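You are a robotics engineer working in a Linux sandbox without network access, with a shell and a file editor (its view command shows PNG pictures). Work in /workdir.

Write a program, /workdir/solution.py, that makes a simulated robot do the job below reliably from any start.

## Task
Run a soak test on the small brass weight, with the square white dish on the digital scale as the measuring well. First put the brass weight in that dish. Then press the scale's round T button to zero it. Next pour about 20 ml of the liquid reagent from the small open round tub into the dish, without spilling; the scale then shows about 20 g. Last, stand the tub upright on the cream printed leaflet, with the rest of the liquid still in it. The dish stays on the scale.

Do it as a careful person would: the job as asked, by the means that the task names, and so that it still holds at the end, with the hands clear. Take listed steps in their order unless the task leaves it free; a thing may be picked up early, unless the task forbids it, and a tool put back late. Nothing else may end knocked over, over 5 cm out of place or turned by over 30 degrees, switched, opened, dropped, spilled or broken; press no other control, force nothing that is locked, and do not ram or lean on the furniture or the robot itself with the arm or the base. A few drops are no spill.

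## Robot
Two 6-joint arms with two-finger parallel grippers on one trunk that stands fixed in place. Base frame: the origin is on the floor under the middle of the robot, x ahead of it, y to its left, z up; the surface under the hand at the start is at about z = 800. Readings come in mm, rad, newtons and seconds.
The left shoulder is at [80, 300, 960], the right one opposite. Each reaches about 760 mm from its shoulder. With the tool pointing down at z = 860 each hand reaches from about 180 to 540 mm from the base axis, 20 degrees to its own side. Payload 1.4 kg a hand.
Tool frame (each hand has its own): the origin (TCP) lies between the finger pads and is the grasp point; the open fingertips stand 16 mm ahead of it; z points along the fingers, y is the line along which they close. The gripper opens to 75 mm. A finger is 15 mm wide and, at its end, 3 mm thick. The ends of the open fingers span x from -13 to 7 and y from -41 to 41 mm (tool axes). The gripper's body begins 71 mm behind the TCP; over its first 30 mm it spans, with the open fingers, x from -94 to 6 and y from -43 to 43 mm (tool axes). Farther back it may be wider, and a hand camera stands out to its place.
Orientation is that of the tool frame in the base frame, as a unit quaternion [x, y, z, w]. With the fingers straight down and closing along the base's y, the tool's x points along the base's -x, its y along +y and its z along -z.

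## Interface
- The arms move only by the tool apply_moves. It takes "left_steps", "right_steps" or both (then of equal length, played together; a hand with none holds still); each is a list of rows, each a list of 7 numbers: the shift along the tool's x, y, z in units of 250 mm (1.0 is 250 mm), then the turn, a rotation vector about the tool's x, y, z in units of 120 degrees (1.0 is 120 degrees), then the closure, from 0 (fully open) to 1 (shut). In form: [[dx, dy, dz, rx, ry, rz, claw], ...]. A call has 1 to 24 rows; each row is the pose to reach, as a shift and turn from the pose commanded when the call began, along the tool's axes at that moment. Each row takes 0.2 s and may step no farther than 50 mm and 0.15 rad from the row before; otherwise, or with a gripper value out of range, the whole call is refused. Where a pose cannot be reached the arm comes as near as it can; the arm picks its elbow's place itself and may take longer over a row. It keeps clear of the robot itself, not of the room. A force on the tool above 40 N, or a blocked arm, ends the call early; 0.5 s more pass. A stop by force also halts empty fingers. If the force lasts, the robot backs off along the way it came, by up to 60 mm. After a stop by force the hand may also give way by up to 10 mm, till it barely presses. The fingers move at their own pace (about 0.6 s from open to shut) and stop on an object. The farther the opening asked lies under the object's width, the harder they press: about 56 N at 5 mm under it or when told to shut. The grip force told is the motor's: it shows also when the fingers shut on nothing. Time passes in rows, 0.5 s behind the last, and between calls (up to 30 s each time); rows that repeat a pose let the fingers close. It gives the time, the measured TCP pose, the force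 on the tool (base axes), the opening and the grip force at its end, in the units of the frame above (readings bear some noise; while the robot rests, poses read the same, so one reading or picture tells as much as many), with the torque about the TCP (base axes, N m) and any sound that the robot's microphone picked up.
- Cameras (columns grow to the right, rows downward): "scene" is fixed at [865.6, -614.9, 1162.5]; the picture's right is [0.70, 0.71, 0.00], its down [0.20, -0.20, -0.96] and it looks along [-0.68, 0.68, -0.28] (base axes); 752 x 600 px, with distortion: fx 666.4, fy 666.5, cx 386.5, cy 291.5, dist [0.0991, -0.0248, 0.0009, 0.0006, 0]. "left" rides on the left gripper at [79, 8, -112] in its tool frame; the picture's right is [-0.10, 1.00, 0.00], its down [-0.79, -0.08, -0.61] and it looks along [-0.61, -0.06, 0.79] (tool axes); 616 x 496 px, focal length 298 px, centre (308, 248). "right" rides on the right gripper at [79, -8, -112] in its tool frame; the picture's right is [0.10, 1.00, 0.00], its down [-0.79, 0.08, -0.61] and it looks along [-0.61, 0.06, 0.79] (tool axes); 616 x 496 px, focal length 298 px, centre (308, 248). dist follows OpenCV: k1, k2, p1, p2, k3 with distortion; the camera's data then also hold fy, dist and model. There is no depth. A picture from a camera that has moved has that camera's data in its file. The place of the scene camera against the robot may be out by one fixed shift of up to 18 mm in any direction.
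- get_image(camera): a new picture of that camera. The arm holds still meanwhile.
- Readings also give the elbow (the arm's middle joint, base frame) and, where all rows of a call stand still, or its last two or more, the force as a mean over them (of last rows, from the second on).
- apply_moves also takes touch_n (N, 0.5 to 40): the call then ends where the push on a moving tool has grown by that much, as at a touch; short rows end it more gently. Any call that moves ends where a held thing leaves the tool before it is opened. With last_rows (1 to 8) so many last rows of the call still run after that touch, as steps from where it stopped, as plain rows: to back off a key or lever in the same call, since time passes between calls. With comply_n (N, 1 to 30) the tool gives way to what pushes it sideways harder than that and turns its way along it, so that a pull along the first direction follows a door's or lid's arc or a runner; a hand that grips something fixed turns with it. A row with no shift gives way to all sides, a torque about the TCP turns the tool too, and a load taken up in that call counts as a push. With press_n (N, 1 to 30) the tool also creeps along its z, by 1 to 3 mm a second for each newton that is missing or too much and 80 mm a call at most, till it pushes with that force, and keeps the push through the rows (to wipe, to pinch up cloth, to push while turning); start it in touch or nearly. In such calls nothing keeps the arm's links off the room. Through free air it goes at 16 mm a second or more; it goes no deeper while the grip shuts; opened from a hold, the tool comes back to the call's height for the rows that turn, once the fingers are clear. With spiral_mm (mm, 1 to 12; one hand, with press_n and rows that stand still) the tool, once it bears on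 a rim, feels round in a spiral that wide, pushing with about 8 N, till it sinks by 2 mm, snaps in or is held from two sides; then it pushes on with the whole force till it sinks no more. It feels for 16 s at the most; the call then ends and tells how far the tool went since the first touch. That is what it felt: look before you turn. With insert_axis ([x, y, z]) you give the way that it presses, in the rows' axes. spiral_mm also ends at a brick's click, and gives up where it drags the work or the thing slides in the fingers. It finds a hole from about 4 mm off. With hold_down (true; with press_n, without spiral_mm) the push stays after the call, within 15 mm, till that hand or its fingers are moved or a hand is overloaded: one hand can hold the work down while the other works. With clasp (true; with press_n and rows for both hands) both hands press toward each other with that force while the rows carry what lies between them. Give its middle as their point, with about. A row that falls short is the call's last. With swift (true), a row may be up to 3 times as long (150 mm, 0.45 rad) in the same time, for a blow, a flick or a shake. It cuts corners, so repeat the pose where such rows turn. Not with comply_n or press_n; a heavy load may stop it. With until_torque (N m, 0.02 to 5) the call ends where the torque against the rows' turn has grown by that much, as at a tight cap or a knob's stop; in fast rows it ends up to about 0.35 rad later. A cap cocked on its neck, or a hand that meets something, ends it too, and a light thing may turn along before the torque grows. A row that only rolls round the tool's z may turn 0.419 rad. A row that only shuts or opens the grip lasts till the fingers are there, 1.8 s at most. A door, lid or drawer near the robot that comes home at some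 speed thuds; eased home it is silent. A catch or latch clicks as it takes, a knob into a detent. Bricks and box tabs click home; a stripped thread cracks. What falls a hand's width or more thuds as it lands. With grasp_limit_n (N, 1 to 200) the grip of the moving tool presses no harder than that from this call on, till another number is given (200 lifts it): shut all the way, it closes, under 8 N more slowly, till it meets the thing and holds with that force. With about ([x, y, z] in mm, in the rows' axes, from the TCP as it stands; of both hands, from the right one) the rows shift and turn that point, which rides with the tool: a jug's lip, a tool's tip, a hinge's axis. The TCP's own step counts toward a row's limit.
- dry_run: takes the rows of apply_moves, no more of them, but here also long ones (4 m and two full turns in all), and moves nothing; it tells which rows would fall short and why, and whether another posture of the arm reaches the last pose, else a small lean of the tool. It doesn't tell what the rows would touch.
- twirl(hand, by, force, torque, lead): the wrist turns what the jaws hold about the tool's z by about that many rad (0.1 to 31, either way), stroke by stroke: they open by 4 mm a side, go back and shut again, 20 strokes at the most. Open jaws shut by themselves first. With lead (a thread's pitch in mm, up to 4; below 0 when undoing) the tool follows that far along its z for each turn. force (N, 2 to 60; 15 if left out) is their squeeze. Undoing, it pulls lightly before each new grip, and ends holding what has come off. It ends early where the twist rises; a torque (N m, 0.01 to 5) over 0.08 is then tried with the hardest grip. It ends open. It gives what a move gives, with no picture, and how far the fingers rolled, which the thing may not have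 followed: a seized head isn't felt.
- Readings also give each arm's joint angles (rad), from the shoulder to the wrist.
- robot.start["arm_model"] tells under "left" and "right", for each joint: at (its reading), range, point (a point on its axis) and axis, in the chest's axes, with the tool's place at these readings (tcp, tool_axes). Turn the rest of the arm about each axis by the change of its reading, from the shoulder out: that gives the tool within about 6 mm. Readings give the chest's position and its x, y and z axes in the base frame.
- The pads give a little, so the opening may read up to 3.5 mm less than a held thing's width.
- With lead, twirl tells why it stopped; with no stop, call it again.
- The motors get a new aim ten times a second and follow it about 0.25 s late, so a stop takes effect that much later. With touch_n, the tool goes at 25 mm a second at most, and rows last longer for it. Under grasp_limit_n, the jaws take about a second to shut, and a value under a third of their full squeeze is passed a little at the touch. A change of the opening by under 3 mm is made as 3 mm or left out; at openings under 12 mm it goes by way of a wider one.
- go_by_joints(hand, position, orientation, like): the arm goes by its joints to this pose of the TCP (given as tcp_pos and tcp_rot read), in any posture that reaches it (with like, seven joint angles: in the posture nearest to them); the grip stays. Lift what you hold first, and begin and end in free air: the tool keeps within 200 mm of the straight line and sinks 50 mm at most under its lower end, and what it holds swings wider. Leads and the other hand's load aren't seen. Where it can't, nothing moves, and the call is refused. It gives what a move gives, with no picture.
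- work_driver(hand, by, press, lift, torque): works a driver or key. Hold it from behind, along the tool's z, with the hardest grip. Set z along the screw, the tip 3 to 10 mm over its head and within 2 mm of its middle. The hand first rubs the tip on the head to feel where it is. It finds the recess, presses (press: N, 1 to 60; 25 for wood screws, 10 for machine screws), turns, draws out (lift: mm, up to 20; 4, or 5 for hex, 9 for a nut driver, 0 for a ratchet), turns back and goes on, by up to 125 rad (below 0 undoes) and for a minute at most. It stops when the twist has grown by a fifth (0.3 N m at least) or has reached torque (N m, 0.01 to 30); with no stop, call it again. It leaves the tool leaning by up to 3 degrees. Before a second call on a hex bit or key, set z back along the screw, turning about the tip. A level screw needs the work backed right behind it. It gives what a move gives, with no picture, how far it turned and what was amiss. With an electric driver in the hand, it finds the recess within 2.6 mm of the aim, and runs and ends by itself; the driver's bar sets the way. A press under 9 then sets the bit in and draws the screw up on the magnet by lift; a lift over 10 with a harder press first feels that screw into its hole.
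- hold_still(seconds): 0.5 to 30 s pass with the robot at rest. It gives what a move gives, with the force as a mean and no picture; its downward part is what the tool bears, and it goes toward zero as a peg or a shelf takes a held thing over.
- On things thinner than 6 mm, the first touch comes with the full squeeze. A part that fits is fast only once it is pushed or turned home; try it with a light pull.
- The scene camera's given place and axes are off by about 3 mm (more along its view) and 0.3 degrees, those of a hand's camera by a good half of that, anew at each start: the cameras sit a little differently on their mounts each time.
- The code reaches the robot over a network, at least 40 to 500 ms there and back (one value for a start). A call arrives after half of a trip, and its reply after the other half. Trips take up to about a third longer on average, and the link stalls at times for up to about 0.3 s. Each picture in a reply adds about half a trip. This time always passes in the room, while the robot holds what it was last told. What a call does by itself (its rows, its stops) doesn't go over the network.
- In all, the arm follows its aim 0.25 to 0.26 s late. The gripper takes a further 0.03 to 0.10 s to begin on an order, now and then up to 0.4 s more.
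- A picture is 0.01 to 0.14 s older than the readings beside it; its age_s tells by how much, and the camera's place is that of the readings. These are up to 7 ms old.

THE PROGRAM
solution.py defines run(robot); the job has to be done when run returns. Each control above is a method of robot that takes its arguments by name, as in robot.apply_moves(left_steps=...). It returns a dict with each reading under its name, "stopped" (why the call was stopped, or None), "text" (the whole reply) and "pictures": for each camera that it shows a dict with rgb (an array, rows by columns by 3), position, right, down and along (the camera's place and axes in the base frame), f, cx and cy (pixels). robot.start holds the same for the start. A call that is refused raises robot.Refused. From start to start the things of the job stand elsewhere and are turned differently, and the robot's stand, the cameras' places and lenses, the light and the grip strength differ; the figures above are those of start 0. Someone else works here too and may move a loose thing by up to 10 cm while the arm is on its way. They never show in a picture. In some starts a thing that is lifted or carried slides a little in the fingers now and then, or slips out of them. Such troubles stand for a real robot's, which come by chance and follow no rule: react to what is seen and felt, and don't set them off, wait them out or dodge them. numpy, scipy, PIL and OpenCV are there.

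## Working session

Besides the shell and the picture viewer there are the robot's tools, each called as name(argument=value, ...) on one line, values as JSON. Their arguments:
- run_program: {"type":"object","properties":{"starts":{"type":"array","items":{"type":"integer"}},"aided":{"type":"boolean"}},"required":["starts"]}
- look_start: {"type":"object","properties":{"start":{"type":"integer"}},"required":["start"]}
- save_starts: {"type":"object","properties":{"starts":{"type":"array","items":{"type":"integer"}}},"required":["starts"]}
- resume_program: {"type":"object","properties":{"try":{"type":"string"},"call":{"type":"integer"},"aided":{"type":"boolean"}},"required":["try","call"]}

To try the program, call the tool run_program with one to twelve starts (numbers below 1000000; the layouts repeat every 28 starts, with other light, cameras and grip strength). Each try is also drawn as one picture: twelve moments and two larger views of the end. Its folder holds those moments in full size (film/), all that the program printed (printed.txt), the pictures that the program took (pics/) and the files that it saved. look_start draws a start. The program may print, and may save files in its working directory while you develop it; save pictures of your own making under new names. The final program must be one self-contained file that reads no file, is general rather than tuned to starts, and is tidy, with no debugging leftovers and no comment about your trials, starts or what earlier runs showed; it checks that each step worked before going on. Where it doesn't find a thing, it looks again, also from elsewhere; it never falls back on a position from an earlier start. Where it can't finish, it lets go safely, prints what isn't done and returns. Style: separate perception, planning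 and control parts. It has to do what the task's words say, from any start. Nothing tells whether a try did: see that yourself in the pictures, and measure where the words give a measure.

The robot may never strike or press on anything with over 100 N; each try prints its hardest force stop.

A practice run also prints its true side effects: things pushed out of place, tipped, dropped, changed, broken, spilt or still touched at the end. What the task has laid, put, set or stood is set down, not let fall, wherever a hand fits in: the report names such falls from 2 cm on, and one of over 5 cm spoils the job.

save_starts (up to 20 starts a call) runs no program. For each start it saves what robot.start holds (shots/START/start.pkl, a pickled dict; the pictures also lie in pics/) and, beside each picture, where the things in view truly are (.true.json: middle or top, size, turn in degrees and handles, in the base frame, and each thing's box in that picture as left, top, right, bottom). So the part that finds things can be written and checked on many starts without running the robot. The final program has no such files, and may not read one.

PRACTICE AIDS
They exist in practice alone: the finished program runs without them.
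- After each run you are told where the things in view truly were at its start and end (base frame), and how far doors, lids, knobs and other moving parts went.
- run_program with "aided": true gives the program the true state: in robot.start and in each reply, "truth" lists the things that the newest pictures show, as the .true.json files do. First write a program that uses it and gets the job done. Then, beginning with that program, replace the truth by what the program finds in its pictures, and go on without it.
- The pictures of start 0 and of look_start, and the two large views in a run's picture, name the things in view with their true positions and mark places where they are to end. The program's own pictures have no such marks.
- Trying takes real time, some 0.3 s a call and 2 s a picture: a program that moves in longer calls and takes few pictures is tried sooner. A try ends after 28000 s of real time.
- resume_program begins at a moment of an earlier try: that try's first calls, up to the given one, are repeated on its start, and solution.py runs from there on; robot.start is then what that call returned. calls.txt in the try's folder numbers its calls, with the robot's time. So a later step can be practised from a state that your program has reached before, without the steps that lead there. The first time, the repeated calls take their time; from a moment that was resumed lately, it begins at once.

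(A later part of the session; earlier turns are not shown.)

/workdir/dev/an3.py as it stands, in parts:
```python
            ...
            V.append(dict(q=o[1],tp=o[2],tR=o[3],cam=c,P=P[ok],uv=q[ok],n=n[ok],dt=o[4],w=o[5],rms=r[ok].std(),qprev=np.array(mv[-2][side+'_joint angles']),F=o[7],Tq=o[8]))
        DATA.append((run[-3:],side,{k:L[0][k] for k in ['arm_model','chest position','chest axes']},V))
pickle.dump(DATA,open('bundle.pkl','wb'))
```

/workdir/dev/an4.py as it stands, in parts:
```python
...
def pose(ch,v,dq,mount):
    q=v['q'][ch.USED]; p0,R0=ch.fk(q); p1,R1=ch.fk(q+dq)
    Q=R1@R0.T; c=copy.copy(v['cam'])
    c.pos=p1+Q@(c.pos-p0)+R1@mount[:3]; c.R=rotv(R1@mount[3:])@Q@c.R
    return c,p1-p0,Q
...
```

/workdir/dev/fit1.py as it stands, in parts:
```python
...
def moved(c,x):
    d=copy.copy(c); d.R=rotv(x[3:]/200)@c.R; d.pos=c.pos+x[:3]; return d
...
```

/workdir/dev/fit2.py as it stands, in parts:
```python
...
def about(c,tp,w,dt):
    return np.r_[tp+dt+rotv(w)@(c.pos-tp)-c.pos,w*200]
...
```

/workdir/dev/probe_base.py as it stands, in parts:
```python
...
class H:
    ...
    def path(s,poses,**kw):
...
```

View /workdir/pics/m.png

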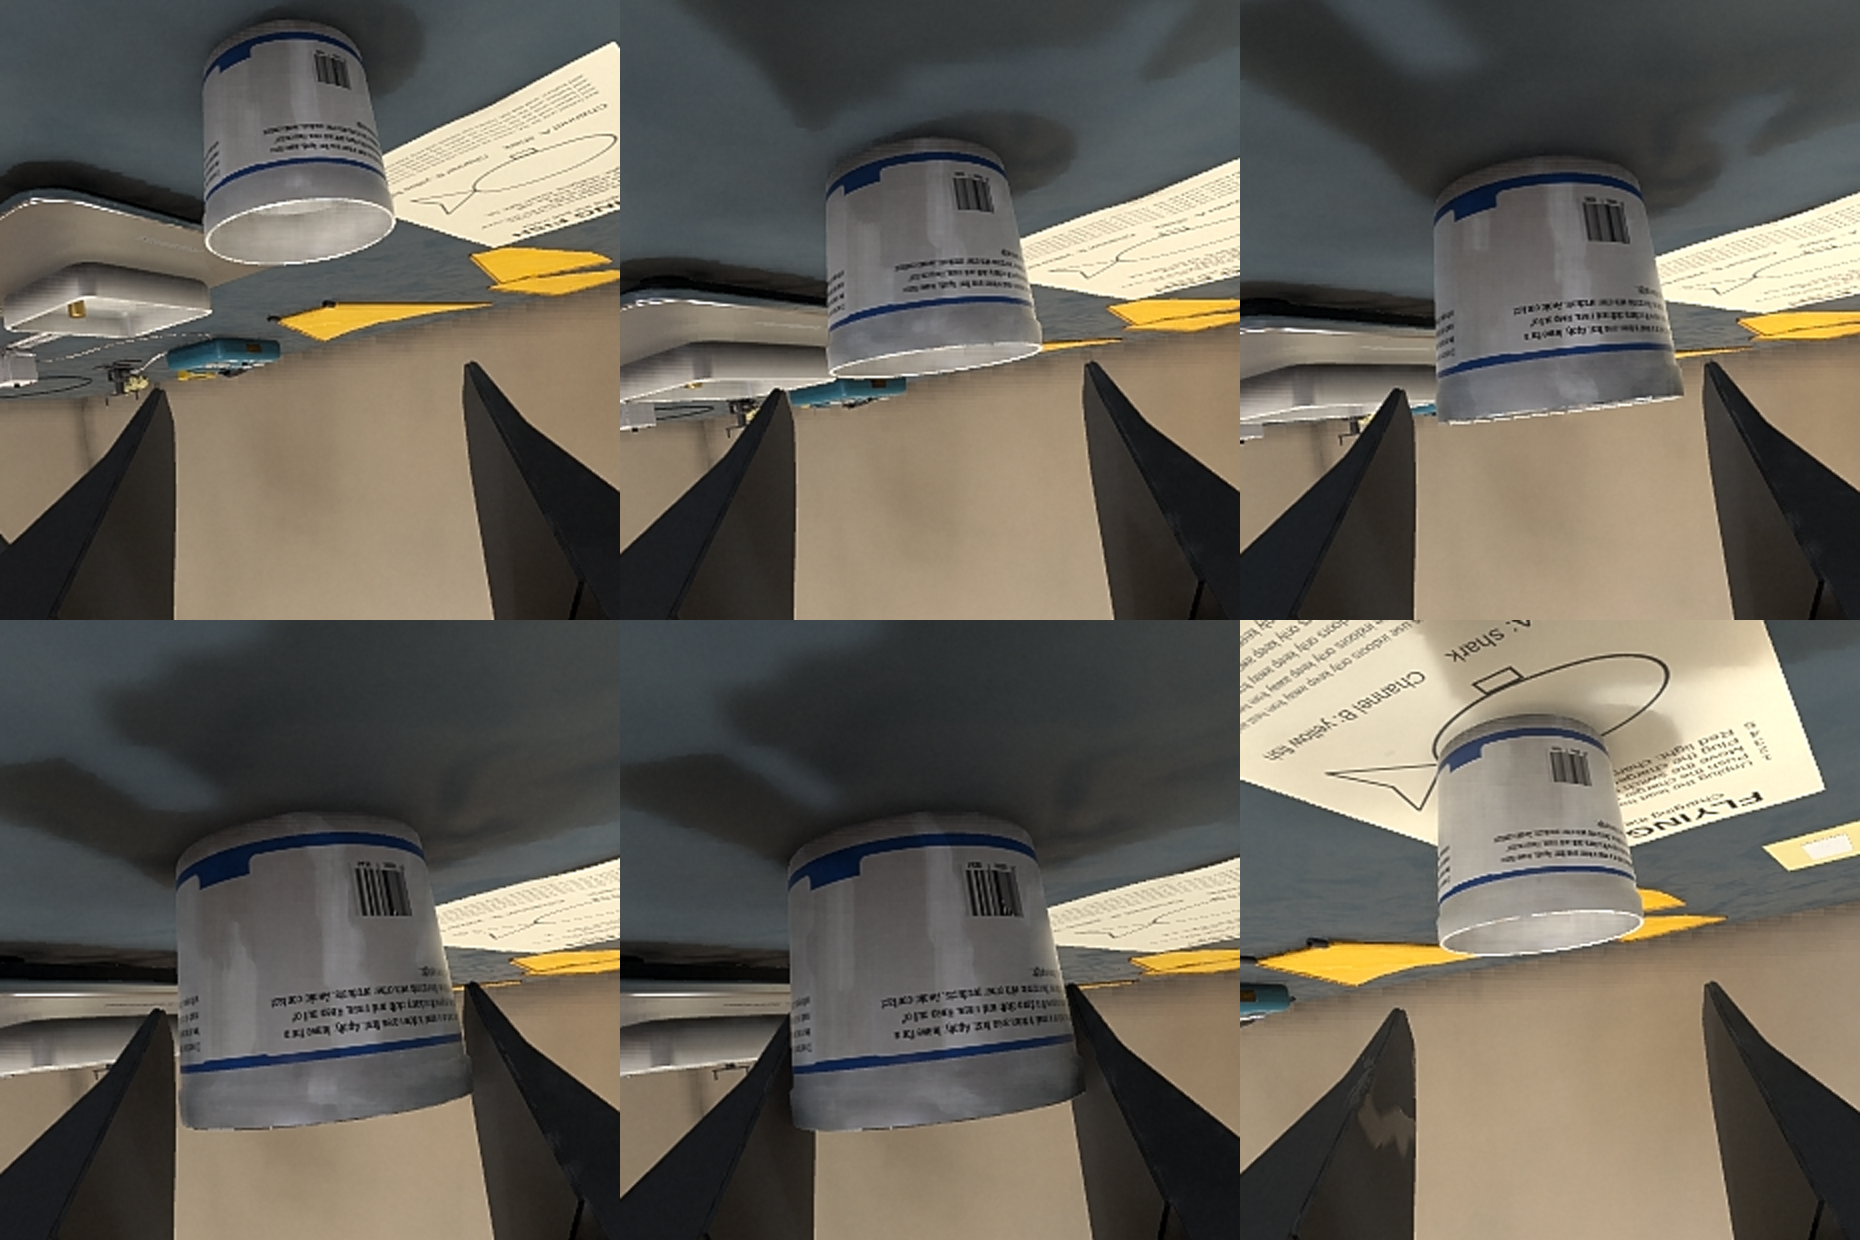

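```bash
cd /workdir/src; cat > a_head.py <<'E'
"""Soak test: weight into the dish, zero the scale, pour 20 g, stand the tub on the leaflet.

Parts, from top to bottom: geometry, perception, planning, control and the task itself.
Lengths are in mm and angles in rad, in the base frame unless said otherwise.
"""
import itertools
from collections import namedtuple

import cv2
import numpy as np
from scipy.spatial.transform import Rotation

DEG = np.pi / 180
UP = np.array([0.0, 0.0, 1.0])
SIDES = ("right", "left")

# Sizes of the things, and heights of their faces where they stand.
TABLE_Z = 800.0
SCALE_SIZE, SCALE_TOP = (170.0, 220.0), TABLE_Z + 18
DISPLAY_AT, DISPLAY_SIZE = (0.0, -86.0), (60.0, 24.0)
BUTTON_AT, BUTTON_RADIUS, BUTTON_TOP = (55.0, -86.0), 9.0, SCALE_TOP + 3
DISH_SIZE, DISH_FLOOR, DISH_RIM = (100.0, 100.0), SCALE_TOP + 3, SCALE_TOP + 22
LEAFLET_SIZE = (210.0, 150.0)
TUB_RADIUS, TUB_FOOT_RADIUS, TUB_HEIGHT = 33.5, 29.0, 57.0
WEIGHT_RADIUS, WEIGHT_HEIGHT = 5.5, 14.0
FULL_OPENING = 75.0
DOSE = 20  # grams to pour


class Setback(Exception):
    """A step did not work out; the message says what was seen."""


# ----------------------------------------------------------------------------- geometry

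def turn(vector):
    """Rotation matrix of a rotation vector."""
    return cv2.Rodrigues(np.asarray(vector, float))[0]


def turn_of(matrix):
    """Rotation vector of a rotation matrix."""
    return Rotation.from_matrix(matrix).as_rotvec()


def level(angle):
    """Horizontal unit vector of a heading."""
    return np.array([np.cos(angle), np.sin(angle), 0.0])


def heading_of(vector):
    return np.arctan2(vector[1], vector[0])


def norm(vector):
    return np.linalg.norm(vector, axis=-1)


class Pose(namedtuple("Pose", "p R")):
    """A frame: its origin and its axes (as columns)."""

    def apply(self, points):
        return np.asarray(points, float) @ self.R.T + self.p

    def local(self, points):
        return (np.asarray(points, float) - self.p) @ self.R

    def shifted(self, shift):
        return Pose(self.p + shift, self.R)

    def twisted(self, twist):
        """Shifted by twist[:3] and turned about its origin by twist[3:]."""
        return Pose(self.p + twist[:3], turn(twist[3:]) @ self.R)

    def twist_to(self, other):
        return np.r_[other.p - self.p, turn_of(other.R @ self.R.T)]

    def times(self, other):
        return Pose(self.apply(other.p), self.R @ other.R)

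    def inverse(self):
        return Pose(-self.p @ self.R, self.R.T)


def upright(x, y, yaw=0.0):
    """Frame of a thing that stands level; heights in it are heights above the floor."""
    return Pose(np.array([x, y, 0.0]), turn(UP * yaw))


def tool_pose(point, heading, lean, at=(0, 0, 0)):
    """Fingers down, leaning toward a heading, with the tool's point `at` on `point`."""
    axes = turn(UP * heading) @ turn([0, -lean, 0]) @ np.diag([-1.0, 1.0, -1.0])
    return Pose(point - axes @ at, axes)


def hand_points(side, opening):
    """Points on the skin of a gripper, in its tool frame: each finger, the body, the camera."""
    finger = np.array([[4, 0, 16], [-6, 0, 16], [4, 3, 16], [-6, 3, 16], [6, 0, 0], [-18, 0, 0],
                       [5, 9, 0], [-15, 7, 0], [7, 0, -30], [-38, 0, -30], [5, 22, -30],
                       [-30, 20, -30], [7, 0, -68], [-66, 0, -68], [5, 39, -62], [-60, 39, -62]])
    finger = finger + [0, opening / 2, 0]
    body = list(itertools.product((7, -44, -94), (-44, 0, 44), (-70, -105)))
    wrist = list(itertools.product((-10, -80), (-35, 35), (-150, -200)))
    camera = list(itertools.product((66, 92), (-14, 14), (-102, -128)))
    return [finger, finger * [1, -1, 1], np.array(body + wrist, float),
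            np.array(camera, float) + [0, 8 if side == "left" else -8, 0]]


def tub_radius(height):
    """Radius of the tub's tapered wall below its collar."""
    return TUB_FOOT_RADIUS + 0.07 * height


def tub_points():
    """Points on the tub's wall, from the middle of its foot."""
    ring = np.array([level(a) for a in np.arange(16) * np.pi / 8])
    return np.vstack([ring * TUB_FOOT_RADIUS, ring * TUB_RADIUS + UP * TUB_HEIGHT])


class Chain:
    """Kinematics of one arm, from the model that the robot gives of itself."""

    JOINTS = [0, 1, 3, 4, 5, 6]
    ELBOW_BEND = 0.62  # least reading of the elbow that leaves it clearly bent

    def __init__(self, start, side):
        model = start["arm_model"][side]
        chest = Pose(np.array(start["chest position"]), np.array(start["chest axes"]).T)
        self.at = np.array(model["at"])[self.JOINTS]
        self.low, self.high = np.array(model["range"])[self.JOINTS].T + [[0.06], [-0.06]]
        self.low[2] = self.ELBOW_BEND
        self.points = chest.apply(model["point"])[self.JOINTS]
        axes = np.array(model["axis"])[self.JOINTS] @ chest.R.T
        self.axes = axes / norm(axes)[:, None]
        self.tool = chest.times(Pose(np.array(model["tcp"]),
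                                     turn(turn_of(np.array(model["tool_axes"]).T))))

    def forward(self, joints):
        """The tool's pose and its Jacobian (shift, then turn)."""
        link, points, axes = Pose(np.zeros(3), np.eye(3)), [], []
        for point, axis, angle in zip(self.points, self.axes, joints - self.at):
            points.append(link.apply(point))
            axes.append(link.R @ axis)
            spin = turn(axis * angle)
            link = link.times(Pose(point - spin @ point, spin))
        tool, axes = link.times(self.tool), np.array(axes)
        return tool, np.vstack([np.cross(axes, tool.p - points).T, axes.T])

    @staticmethod
    def joint_step(jacobian, twist):
        weights = np.array([1, 1, 1, 200, 200, 200])
        scaled = jacobian * weights[:, None]
        return np.linalg.solve(scaled.T @ scaled + 25 * np.eye(6), scaled.T @ (twist * weights))

    def inverse(self, pose):
        """Joint angles that reach the pose with the elbow up, or None."""
        joints = self.at.copy()
        joints[0] = self.azimuth(pose.p)
        for _ in range(16):
            tool, jacobian = self.forward(joints)
            twist = tool.twist_to(pose)
            if norm(twist[:3]) < 0.5 and norm(twist[3:]) < 0.003:
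                return joints
            step = self.joint_step(jacobian, twist)
            joints = np.clip(joints + step / max(1, abs(step).max() / 0.5), self.low, self.high)
        return None

    def azimuth(self, point):
        return heading_of(point - self.points[0])

    def radius(self, point):
        return norm((point - self.points[0])[:2])


E
cat > b_percept.py <<'E'
# ----------------------------------------------------------------------------- perception

class View:
    """One picture, with the camera's place as read and the frame that its error turns about."""

    def __init__(self, camera, picture, pivot=None):
        self.camera, self.rgb = camera, np.ascontiguousarray(picture["rgb"])
        axes = np.array([picture["right"], picture["down"], picture["along"]], float).T
        eye = Pose(np.array(picture["position"], float), turn(turn_of(axes)))
        self.pivot = pivot or eye
        self.mount = self.pivot.inverse().times(eye)
        self.focal = np.array([picture["f"], picture.get("fy", picture["f"])])
        self.centre = np.array([picture["cx"], picture["cy"]]) - 0.5
        self.lens = picture.get("dist", (0, 0, 0, 0, 0))
        self.soft = cv2.GaussianBlur(np.sqrt(self.rgb.astype(np.float32)), (0, 0), 0.8)
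        self.free = np.ones(self.rgb.shape[:2], np.uint8)
        self.correct(np.zeros(6))

    def correct(self, twist):
        self.eye = self.pivot.twisted(twist).times(self.mount)

    def project(self, points):
        """Pixels of points; those behind the camera land far outside the picture."""
        local = self.eye.local(points)
        depth = np.maximum(local[..., 2], 0.2 * norm(local[..., :2]) + 1e-6)
        x, y = local[..., 0] / depth, local[..., 1] / depth
        k1, k2, p1, p2, k3 = self.lens
        r2 = np.minimum(x * x + y * y, 2.0)
        gain = 1 + r2 * (k1 + r2 * (k2 + r2 * k3))
        return np.stack([x * gain + 2 * p1 * x * y + p2 * (r2 + 2 * x * x),
                         y * gain + 2 * p2 * x * y + p1 * (r2 + 2 * y * y)],
                        -1) * self.focal + self.centre

    def cover(self, mask, points, margin):
        """Blanks in the mask what the hull of the points hides."""
        if self.eye.local(points)[:, 2].max() > 0:
            hull = cv2.convexHull(np.round(self.project(points)).astype(np.int32))
            cv2.fillConvexPoly(mask, hull, 0)
            cv2.polylines(mask, [hull], True, 0, margin)

    @staticmethod
    def sample(image, pixels):
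        pixels = pixels.astype(np.float32)
        return cv2.remap(image, pixels[..., 0], pixels[..., 1], cv2.INTER_LINEAR)

    def plan_view(self, image, frame, half, z, step):
        """The image laid out on a level patch about a frame; rows run along the frame's y."""
        x, y = np.meshgrid(*(np.arange(-h, h + step / 2, step) for h in half))
        points = frame.apply(np.stack([x, y, np.full_like(x, z)], -1))
        return self.sample(image, self.project(points)), points


# An outline is rows of: point (3), way along it (3), way across it (3), and whether the
# picture is expected to darken in that last way (1).

def rounded_box(size, corner, z, darker_outside=True, at=(0, 0), spacing=5.0):
    """Outline of a level rectangle with round corners."""
    rows = []
    for quarter in range(4):
        out, along = level(quarter * np.pi / 2), level((quarter + 1) * np.pi / 2)
        reach, run = (np.roll(size, quarter) / 2) - corner
        count = int(2 * run / spacing)
        rows += [(out * (reach + corner) + along * run * ((2 * i + 1) / count - 1), out)
                 for i in range(count)]
        count = int(corner * np.pi / 2 / spacing * 1.5)
        for i in range(count):
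            ray = level((quarter + (i + 0.5) / count) * np.pi / 2)
            rows.append((out * reach + along * run + ray * corner, ray))
    return np.array([np.r_[point + [*at, z], np.cross(UP, out), out, darker_outside]
                     for point, out in rows])


def circle(radius, z, darker_outside=True, at=(0, 0), spacing=5.0):
    return rounded_box((2 * radius, 2 * radius), radius, z, darker_outside, at, spacing)


SCALE_EDGE = rounded_box(SCALE_SIZE, 20, SCALE_TOP, spacing=7)
SCALE_MARKS = np.vstack([rounded_box(DISPLAY_SIZE, 0, SCALE_TOP, False, DISPLAY_AT, 4),
                         circle(BUTTON_RADIUS, BUTTON_TOP - 0.5, False, BUTTON_AT, 4)])
DISH_EDGE = rounded_box(DISH_SIZE, 12, DISH_RIM)
LEAFLET_EDGE = rounded_box(LEAFLET_SIZE, 0, TABLE_Z, spacing=7)
TUB_RIM = circle(TUB_RADIUS, TABLE_Z + TUB_HEIGHT)
TUB_BANDS = [(circle(tub_radius(height), TABLE_Z + height), blue_side)
             for height, blue_side in ((5.0, 1), (44.0, 1), (46.5, -1))]


def tub_outline(eye):
    """The tub's rim, the near halves of its blue bands, and its flanks as seen from the eye."""
    facing = lambda ring: ((eye - ring[:, :3]) * ring[:, 6:9]).sum(1) / norm(eye - ring[:, :3])
    parts = [TUB_RIM if eye[2] > TABLE_Z + TUB_HEIGHT + 25 else TUB_RIM[facing(TUB_RIM) > 0.1]]
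    if len(parts[0]) < len(TUB_RIM):
        parts[0][:, 6:] = 0, 0, 1, 0
    for ring, blue_side in TUB_BANDS:
        near = ring[facing(ring) > 0.25]
        near[:, 6:9] = UP * blue_side
        parts.append(near)
    for height, hand in itertools.product(np.arange(10, 46, 3.5), (-1, 1)):
        radius = tub_radius(height)
        grazing = (radius + 0.07 * (eye[2] - TABLE_Z - height)) / max(norm(eye[:2]), 1)
        if grazing < 0.8:
            out = level(heading_of(eye) + hand * np.arccos(grazing))
            parts.append([np.r_[out * radius + UP * (TABLE_Z + height), UP + 0.07 * out, out, 0]])
    return np.vstack(parts)


def outline_of(name, eye):
    """The outline of a thing in its own frame, for an eye given in that frame."""
    if name == "tub":
        return tub_outline(eye)
    return {"scale": np.vstack([SCALE_EDGE, SCALE_MARKS]), "dish": DISH_EDGE,
            "leaflet": LEAFLET_EDGE}[name]


def match_edges(view, free, frame, outline, reach):
    """Seeks the picture's edge across each visible point of an outline, within `reach` pixels.

    Gives the rows seen, their normals in the picture, the edges' offsets and their strengths.
    """
    points = frame.apply(outline[:, :3])
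    pixels = view.project(points)
    along = view.project(points + 0.3 * outline[:, 3:6] @ frame.R.T) - pixels
    along /= norm(along)[:, None] + 1e-9
    normal = along[:, ::-1] * [1, -1]
    across = view.project(points + 0.3 * outline[:, 6:9] @ frame.R.T) - pixels
    normal *= np.where((normal * across).sum(1) < 0, -1, 1)[:, None]
    spacing = 0.5 if reach < 5 else 1.0
    steps = np.arange(-reach - spacing, reach + 1.5 * spacing, spacing)
    line = pixels[:, None] + normal[:, None] * steps[:, None]
    clear = view.sample(free, line) > 0
    seen = clear[:, abs(steps) <= 3].all(1)
    profile = sum(view.sample(view.soft, line + along[:, None] * s) for s in (-2, 0, 2)) / 3
    slope = (profile[:, 2:] - profile[:, :-2]) / (2 * spacing)
    strength = norm(slope) * (clear[:, 2:] & clear[:, :-2])
    strength *= np.where((slope[..., 0] > 0) & (outline[:, 9:] > 0), 0.25, 1)
    steps, rows = steps[1:-1], np.arange(len(points))
    peak = np.zeros_like(strength, bool)
    peak[:, 1:-1] = (strength[:, 1:-1] >= strength[:, :-2]) & (strength[:, 1:-1] > strength[:, 2:])
    best = (peak * np.sqrt(strength) * np.exp(-0.5 * (steps / reach) ** 2)).argmax(1)
    best = np.clip(best, 1, len(steps) - 2)
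    before, top, after = (strength[rows, best + k] for k in (-1, 0, 1))
    offset = steps[best] + spacing * np.clip(
        0.5 * (before - after) / np.minimum(before - 2 * top + after, -1e-6), -1, 1)
    return seen, normal[seen], offset[seen], (top * peak[rows, best])[seen]


def sensitivity(view, points, normals, pivot, middle):
    """How points shift along normals in the picture per camera twist and per x, y, yaw."""
    pixels = view.project(points)
    pull = np.stack([((view.project(points + 0.1 * axis) - pixels) * normals).sum(1) / 0.1
                     for axis in np.eye(3)], 1)
    return np.c_[-pull, -np.cross(points - pivot, pull), pull[:, :2],
                 np.cross(points - middle, pull)[:, 2]]


# A fit holds nine values (the camera's twist and the thing's x, y, yaw), what the picture
# tells about them (in information form) and how much of the thing bore it out.
Fit = namedtuple("Fit", "values information evidence share seen")


def fit_outline(view, free, name, values, prior, spread, reaches):
    """Draws the outline of a thing onto the picture's edges, starting from `values`."""
    stiffness = np.linalg.inv(spread)
    for reach in reaches:
        view.correct(values[:6])
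        frame = upright(*values[6:])
        outline = outline_of(name, frame.local(view.eye.p))
        seen, normals, offsets, strength = match_edges(view, free, frame, outline, reach)
        if seen.sum() < 20:
            return None
        points = frame.apply(outline[seen, :3])
        jacobian = sensitivity(view, points, normals, view.pivot.p + values[:3], frame.p)
        step = np.zeros(9)
        for _ in range(4):
            miss = offsets - jacobian @ step
            weights = (strength > 0.2) / (1 + (miss / (0.3 * reach)) ** 2) * 40 / len(points)
            information = jacobian.T @ (jacobian * weights[:, None])
            evidence = jacobian.T @ (weights * offsets)
            step = np.linalg.solve(information + stiffness,
                                   evidence + stiffness @ (prior - values))
        evidence = evidence + information @ values
        values = values + step
    good = (abs(offsets - jacobian @ step) < 1.0) & (strength > 0.3)
    return Fit(values, information, evidence, good.mean(), seen.mean())


def outline_guesses(view, free, name, middle, half, count):
    """Likely x, y, yaw of a thing within `half` of a middle, from the edges in plan view."""
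    edge = {"scale": SCALE_EDGE, "dish": DISH_EDGE, "leaflet": LEAFLET_EDGE, "tub": TUB_RIM}[name]
    size = norm(edge[:, :2]).max()
    step = 4.0 if size > 100 else 2.0
    pad = int(size / step) + 2
    patch = [upright(*middle), (half + pad * step,) * 2, edge[0, 2], step]
    red, points = view.plan_view(cv2.GaussianBlur(view.soft[..., 0], (0, 0), 1.0), *patch)
    clear = cv2.erode(view.plan_view(free, *patch)[0], np.ones((3, 3), np.uint8))
    slope = np.stack([cv2.Sobel(red, cv2.CV_32F, *axis) for axis in ((1, 0), (0, 1))], -1) / 8
    slope *= (clear / (norm(slope) + 0.3))[..., None]
    slope = cv2.GaussianBlur(slope, (0, 0), 1.3 if size > 100 else 0.7)
    span = len(red) - 2 * pad
    yaws = np.arange(0, {"tub": 1, "dish": 90}.get(name, 180), 5) * DEG
    scores = np.zeros((len(yaws), span, span), np.float32)
    for score, yaw in zip(scores, yaws):
        axes = turn(UP * yaw)[:2, :2]
        for row in edge[::2]:
            x, y = np.round(axes @ row[:2] / step).astype(int) + pad
            out = (axes @ row[6:8]).astype(np.float32)
            window = slope[y:y + span, x:x + span]
            score -= window[..., 0] * out[0] + window[..., 1] * out[1]
    best, guesses = scores.max(0), []
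    for _ in range(count):
        y, x = np.unravel_index(best.argmax(), best.shape)
        yaw = yaws[scores[:, y, x].argmax()]
        guesses += [np.r_[points[y + pad, x + pad, :2], yaw + flip]
                    for flip in ((0, -np.pi) if name == "scale" else (0,))]
        cv2.circle(best, (int(x), int(y)), int(size / step / 3), -1e3, -1)
    return guesses


def brass_spots(view, middle, half, z):
    """Places at height z of brass-coloured spots of the weight's size, the likeliest first."""
    step = 0.5 if half < 80 else 1.0
    patch = [upright(*middle), (half, half), z, step]
    colour, points = view.plan_view(view.soft, *patch)
    clear = view.plan_view(view.free, *patch)[0]
    colour = colour ** 2 + 6
    warmth = np.log((colour[..., 0] + colour[..., 1]) / (2 * colour[..., 2]))
    warmth = cv2.GaussianBlur(warmth, (0, 0), 0.8 / step)
    window = np.ones((int(26 / step) | 1,) * 2, np.uint8)
    rise = cv2.morphologyEx(warmth, cv2.MORPH_TOPHAT, window) * clear
    spots = []
    for _ in range(25):
        y, x = np.unravel_index(rise.argmax(), rise.shape)
        height = rise[y, x]
        if height < 0.4:
            break
        labels = cv2.connectedComponents((warmth > warmth[y, x] - 0.55 * height).astype(np.uint8))[1]
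        spot = labels == labels[y, x]
        rise[cv2.dilate(spot.astype(np.uint8), window[:5, :5]) > 0] = 0
        ray = points[y, x] - view.eye.p
        length = 2 * WEIGHT_RADIUS + WEIGHT_HEIGHT * norm(ray[:2]) / abs(ray[2])
        area = spot.sum() * step ** 2 / (2 * WEIGHT_RADIUS * (length - 2.4))
        if not 0.4 < area < 1.9 or not clear[spot].all():
            continue
        place = points[spot].mean(0)
        red, green, _ = colour[spot].mean(0)
        if 0.6 < green / red < 1.05 and norm(points[spot] - place).max() < 0.7 * length + 3:
            spots.append((abs(np.log(area)) - height, place))
    return [place for _, place in sorted(spots, key=lambda spot: spot[0])]


class World:
    """Where the things stand and how far each camera is from where it is read.

    One Kalman filter holds both, so a thing of known shape seen from a hand corrects that
    hand's pose. An arm's error is a fixed twist of its tool, plus joint errors that change
    slowly with the posture, plus play that changes with every move.
    """

    THINGS = ("scale", "dish", "leaflet", "tub", "weight")
    ARM_SPREAD = np.r_[[4.0] * 3, [3 * DEG] * 3, [0.8 * DEG] * 6, [0.2 * DEG] * 6]
    SCENE_SPREAD = np.r_[[10.0] * 3, [0.3 * DEG] * 3]
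    LOOSE = np.array([150.0, 150.0, 1.0])
    TABLE_MIDDLE, TABLE_HALF = (450.0, -100.0), 480.0

    def __init__(self, chains):
        self.chains, self.slots, spreads = chains, {}, []
        for name, spread in ([(side, self.ARM_SPREAD) for side in SIDES]
                             + [("scene", self.SCENE_SPREAD)]
                             + [(thing, self.LOOSE) for thing in self.THINGS]):
            self.slots[name] = np.arange(len(spread)) + len(spreads)
            spreads += list(spread)
        self.mean, self.cov = np.zeros(len(spreads)), np.diag(np.square(spreads))
        self.joints = {side: chains[side].at for side in SIDES}
        self.known = set()

    # -- the arms' errors

    def arm_moved(self, side, joints):
        change = joints - self.joints[side]
        self.joints[side] = joints
        keep = np.exp(-np.r_[np.zeros(6), [norm(change) / 4] * 6, abs(change) / 0.03])
        slots = self.slots[side]
        self.mean[slots] *= keep
        self.cov[slots] *= keep[:, None]
        self.cov[:, slots] *= keep
        self.cov[slots, slots] += (1 - keep ** 2) * self.ARM_SPREAD ** 2

    def error_map(self, camera, joints=None):
        """Matrix that turns the state into the twist from a camera's read pose to its true one."""
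        matrix = np.zeros((6, len(self.mean)))
        if camera == "scene":
            matrix[:, self.slots[camera]] = np.eye(6)
        else:
            tool, jacobian = self.chains[camera].forward(
                self.joints[camera] if joints is None else joints)
            matrix[:, self.slots[camera]] = np.hstack([np.kron(np.eye(2), tool.R), jacobian, jacobian])
        return matrix

    def error(self, camera, joints=None):
        return self.error_map(camera, joints) @ self.mean

    def felt(self, side, arm, too_high):
        """Takes in a touch: the tool's point at `arm` from the TCP was believed this much too high."""
        row = np.r_[UP, np.cross(arm, UP)] @ self.error_map(side)
        self.absorb(row[None], np.array([[1.0]]), np.array([row @ self.mean - too_high]))

    def absorb(self, matrix, information, evidence):
        spread = matrix @ self.cov @ matrix.T
        gain = self.cov @ matrix.T @ np.linalg.inv(np.eye(len(matrix)) + information @ spread)
        self.mean = self.mean + gain @ (evidence - information @ matrix @ self.mean)
        self.cov = self.cov - gain @ information @ matrix @ self.cov
        self.cov = (self.cov + self.cov.T) / 2

    # -- the things

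    def frame(self, name):
        return upright(*self.mean[self.slots[name]])

    def place(self, name, z, at=(0, 0)):
        return self.frame(name).apply([*at, z])

    def put(self, name, values, spread=LOOSE):
        slots = self.slots[name]
        self.mean[slots] = values
        self.cov[slots] = 0
        self.cov[:, slots] = 0
        self.cov[slots, slots] = np.square(spread)
        self.known.add(name)

    def floor_at(self, point):
        """Height of the face that a small thing would stand on at this place."""
        for name, size, z in (("dish", DISH_SIZE, DISH_FLOOR), ("scale", SCALE_SIZE, SCALE_TOP)):
            if name in self.known and (2 * abs(self.frame(name).local(point)[:2]) < size).all():
                return z
        return TABLE_Z

    def belief(self, view, name):
        """Map from the state to a fit's nine values, with their mean and covariance."""
        matrix = np.vstack([self.error_map(view.camera), np.eye(len(self.mean))[self.slots[name]]])
        return matrix, matrix @ self.mean, matrix @ self.cov @ matrix.T

    def loosened(self, spread):
        loose = np.diag(np.r_[np.zeros(6), self.LOOSE ** 2])
        loose[:6, :6] = spread[:6, :6]
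        return loose

    def take_in(self, view, name, fit):
        """Adds a fit to the belief; a thing seen far from where it was believed has been moved."""
        matrix, prior, spread = self.belief(view, name)
        period = {"scale": 2 * np.pi, "dish": np.pi / 2, "leaflet": np.pi}.get(name, 1e-9)
        spin = np.eye(9)[8] * np.round((prior[8] - fit.values[8]) / period) * period
        values, evidence = fit.values + spin, fit.evidence + fit.information @ spin
        gap = values - prior
        surprise = gap @ fit.information @ np.linalg.solve(np.eye(9) + spread @ fit.information, gap)
        if name not in self.known or surprise > 30:
            self.put(name, values[6:])
        self.absorb(matrix, fit.information, evidence)
        view.correct(self.error(view.camera))

    def clear_of_others(self, view, name):
        """The view's free pixels, less those where a taller thing may hide this one."""
        free = view.free.copy()
        view.correct(self.error(view.camera))
        if "dish" in self.known and name in ("scale", "leaflet"):
            rim = self.frame("dish").apply(DISH_EDGE[::3, :3])
            view.cover(free, np.vstack([rim, rim - UP * (DISH_RIM - SCALE_TOP)]), 1)
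        if "tub" in self.known and name != "tub":
            view.cover(free, self.place("tub", TABLE_Z) + tub_points(), 1)
        return free

    def locate(self, view, name):
        """Looks for a thing in a picture: where it is believed, then all over. True if found."""
        if name == "weight":
            return self.locate_weight(view)
        free = self.clear_of_others(view, name)
        _, prior, spread = self.belief(view, name)
        fits = []
        if name in self.known:
            fits = [fit_outline(view, free, name, prior, prior, spread, reaches)
                    for reaches in ((4, 3, 2, 2), (14, 10, 6, 4, 3, 2, 2))]
            fits = [fit for fit in fits if fit and fit.share > 0.7 and fit.seen > 0.3]
        if not any(fit.share > 0.8 for fit in fits):
            fits += self.search(view, free, name, prior, self.loosened(spread))
        if fits:
            self.take_in(view, name, max(fits, key=lambda fit: fit.share))
        else:
            view.correct(prior[:6])
        return bool(fits)

    def search(self, view, free, name, prior, spread):
        if name == "dish":
            if "scale" not in self.known:
                return []
            middle, half = self.frame("scale").p[:2], 70.0
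        elif name in self.known:
            middle, half = prior[6:8], 160.0
        else:
            middle, half = self.TABLE_MIDDLE, self.TABLE_HALF
        tilts = [np.zeros(6)]
        doubt = np.sqrt(spread[3, 3] + spread[4, 4])
        if doubt > 2 * DEG:
            tilts += [np.r_[0, 0, 0, level(k * np.pi / 3) * doubt] for k in range(6)]
        fits = []
        for tilt in tilts:
            view.correct(prior[:6] + tilt)
            for guess in outline_guesses(view, free, name, middle, half, 3):
                fit = fit_outline(view, free, name, np.r_[prior[:6] + tilt, guess],
                                  np.r_[prior[:6], guess], spread, (12, 9, 6, 4, 3, 2, 2))
                if fit and fit.share > 0.72 and fit.seen > 0.55:
                    fits.append(fit)
            if any(fit.share > 0.85 for fit in fits):
                break
        return fits

    def locate_weight(self, view):
        _, prior, spread = self.belief(view, "weight")
        view.correct(prior[:6])
        areas = [(self.TABLE_MIDDLE, self.TABLE_HALF)]
        if "weight" in self.known:
            areas = [(prior[6:8], 50.0), (prior[6:8], 180.0)]
        for middle, half in areas:
            z = self.floor_at(np.r_[middle, 0]) + WEIGHT_HEIGHT / 2
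            for spot in brass_spots(view, middle, half, z):
                ray = spot - view.eye.p
                spot = spot + ray * (self.floor_at(spot) + WEIGHT_HEIGHT / 2 - z) / ray[2]
                if min(chain.radius(spot) for chain in self.chains.values()) < 680:
                    values = np.r_[prior[:6], spot[:2], 0]
                    jacobian = sensitivity(view, np.array([spot, spot]), np.eye(2),
                                           view.pivot.p + prior[:3], spot)
                    blur = 0.7 + 0.7 * view.focal[0] / norm(ray)
                    information = jacobian.T @ jacobian / blur ** 2
                    self.take_in(view, "weight", Fit(values, information, information @ values, 1, 1))
                    return True
        return False


E
cat > ../dev/replay.py <<'E'
import sys,pickle,glob,time
sys.path.insert(0,'/workdir/dev')
exec(open('/workdir/src/a_head.py').read()+open('/workdir/src/b_percept.py').read())
np.set_printoptions(suppress=True,linewidth=200,precision=1)
NAMES={'scale':'kitchen scale','dish':'parts dish','leaflet':'instruction leaflet','tub':'ballast tub','weight':'brass ballast weight'}
def readpose(r,s): return Pose(np.array(r[s+'_tcp_pos']),Rotation.from_quat(r[s+'_tcp_rot']).as_matrix())
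def mkview(W,cam,pic,r):
    v=View(cam,pic,None if cam=='scene' else readpose(r,cam))
    for s in SIDES:
        own=s==cam
        v.correct(np.zeros(6) if own else W.error(cam))
        tool=readpose(r,s) if own else readpose(r,s).twisted(W.error(s))
        for part in hand_points(s,r[s+'_width'])[:3 if own else 4]: v.cover(v.free,tool.apply(part),5)
    v.correct(W.error(cam)); return v
def overlay(W,v,found):
    im=v.rgb.copy(); im[v.free==0]//=2
    for n in W.known:
        f=W.frame(n); P=[[0,0,807]] if n=='weight' else outline_of(n,f.local(v.eye.p))[:,:3]
        for u in v.project(f.apply(P)):
            if abs(u).max()<2000:
                if n=='weight': cv2.circle(im,tuple(np.round(u).astype(int)),12,(0,255,0) if n in found else (255,0,0),1)
                else: cv2.rectangle(im,tuple(np.round(u).astype(int)),tuple(np.round(u).astype(int)),(0,255,0) if n in found else (255,0,0),-1)
    return im
if __name__=='__main__':
  for run in sys.argv[1:]:
    L=pickle.load(open(run+'/log.pkl','rb')); T={t['name']:t for t in L[0]['truth']}
    W=World({s:Chain(L[0],s) for s in SIDES}); ims=[]; last=L[0]
    orig=W.take_in; info={}
    def ti(v,n,f): info[n]=f; orig(v,n,f)
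    W.take_in=ti
    for k,l in enumerate(L):
        if l['tag']!='pic':
            last=l
            for s in SIDES: W.arm_moved(s,np.array(l[s+'_joint angles'])[Chain.JOINTS])
            continue
        cam=list(l['pictures'])[0]; t=time.time()
        v=mkview(W,cam,l['pictures'][cam],last)
        found=[n for n in W.THINGS if W.locate(v,n)]
        print(run[-3:],k,cam[0],' '.join(f"{n[:4]} {info[n].share:.2f}/{info[n].seen:.1f} {(W.frame(n).p[:2]-T[NAMES[n]]['centre'][:2]).round().astype(int)}" for n in found),'%.1fs'%(time.time()-t))
        ims.append(cv2.resize(overlay(W,v,found),(616,496))[:280])
    while len(ims)%3: ims.append(ims[0]*0)
    cv2.imwrite('/workdir/pics/m.png',np.vstack([np.hstack(ims[i:i+3]) for i in range(0,len(ims),3)])[...,::-1])
E
cd /workdir; OMP_NUM_THREADS=1 python3 dev/replay.py runs/006_start101
```

```text
101 4 r scal 0.90/0.9 [-8 11] dish 1.00/0.6 [-7 10] weig 1.00/1.0 [1 2] 1.9s
101 6 r scal 0.99/0.9 [-6  7] dish 1.00/1.0 [-6  6] leaf 1.00/0.8 [-10   7] tub 0.75/1.0 [-8  6] 0.7s
101 8 r scal 0.98/0.9 [-3 -4] dish 1.00/1.0 [-3 -5] leaf 1.00/0.6 [ 0 -8] tub 0.91/1.0 [ 0 -3] 0.2s
101 10 r scal 0.78/0.9 [-4 -7] dish 0.93/1.0 [-4 -7] leaf 1.00/0.6 [  0 -12] tub 0.95/1.0 [ 0 -5] 0.4s
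101 12 r scal 0.77/0.8 [ -4 -10] dish 1.00/1.0 [ -4 -10] leaf 0.99/0.8 [  1 -14] tub 0.88/0.6 [ 0 -8] 0.4s
101 14 r scal 0.85/0.9 [ -4 -10] dish 1.00/1.0 [ -4 -10] leaf 1.00/0.6 [  0 -14] tub 0.80/1.0 [ 0 -8] 0.2s
101 16 r scal 0.87/0.8 [ -6 -10] dish 0.87/0.8 [ -5 -10] leaf 1.00/0.5 [ -2 -13] tub 0.92/0.9 [-2 -8] 0.2s
101 18 r scal 0.79/0.8 [ -6 -10] dish 1.00/0.9 [ -6 -10] leaf 1.00/0.7 [ -3 -12] 0.4s
101 20 r dish 0.97/0.4 [ -6 -10] weig 1.00/1.0 [-6 -9] 0.5s
101 23 l leaf 1.00/1.0 [ -3 -12] tub 0.88/0.7 [-3 -8] weig 1.00/1.0 [-7 -8] 1.8s
101 25 l scal 0.98/0.7 [ -6 -10] dish 0.97/1.0 [ -5 -10] leaf 1.00/1.0 [ -2 -13] tub 0.84/1.0 [-2 -8] weig 1.00/1.0 [-7 -8] 0.2s
101 27 l scal 0.88/0.5 [ -5 -10] dish 0.95/0.8 [ -5 -10] leaf 0.98/1.0 [ -2 -13] tub 0.86/1.0 [-2 -8] 0.2s
101 29 l scal 0.89/0.7 [ -5 -11] dish 1.00/1.0 [ -5 -11] leaf 1.00/0.4 [ -1 -14] 0.3s
101 31 l weig 1.00/1.0 [-8 -7] 0.8s
101 33 l  0.9s
```

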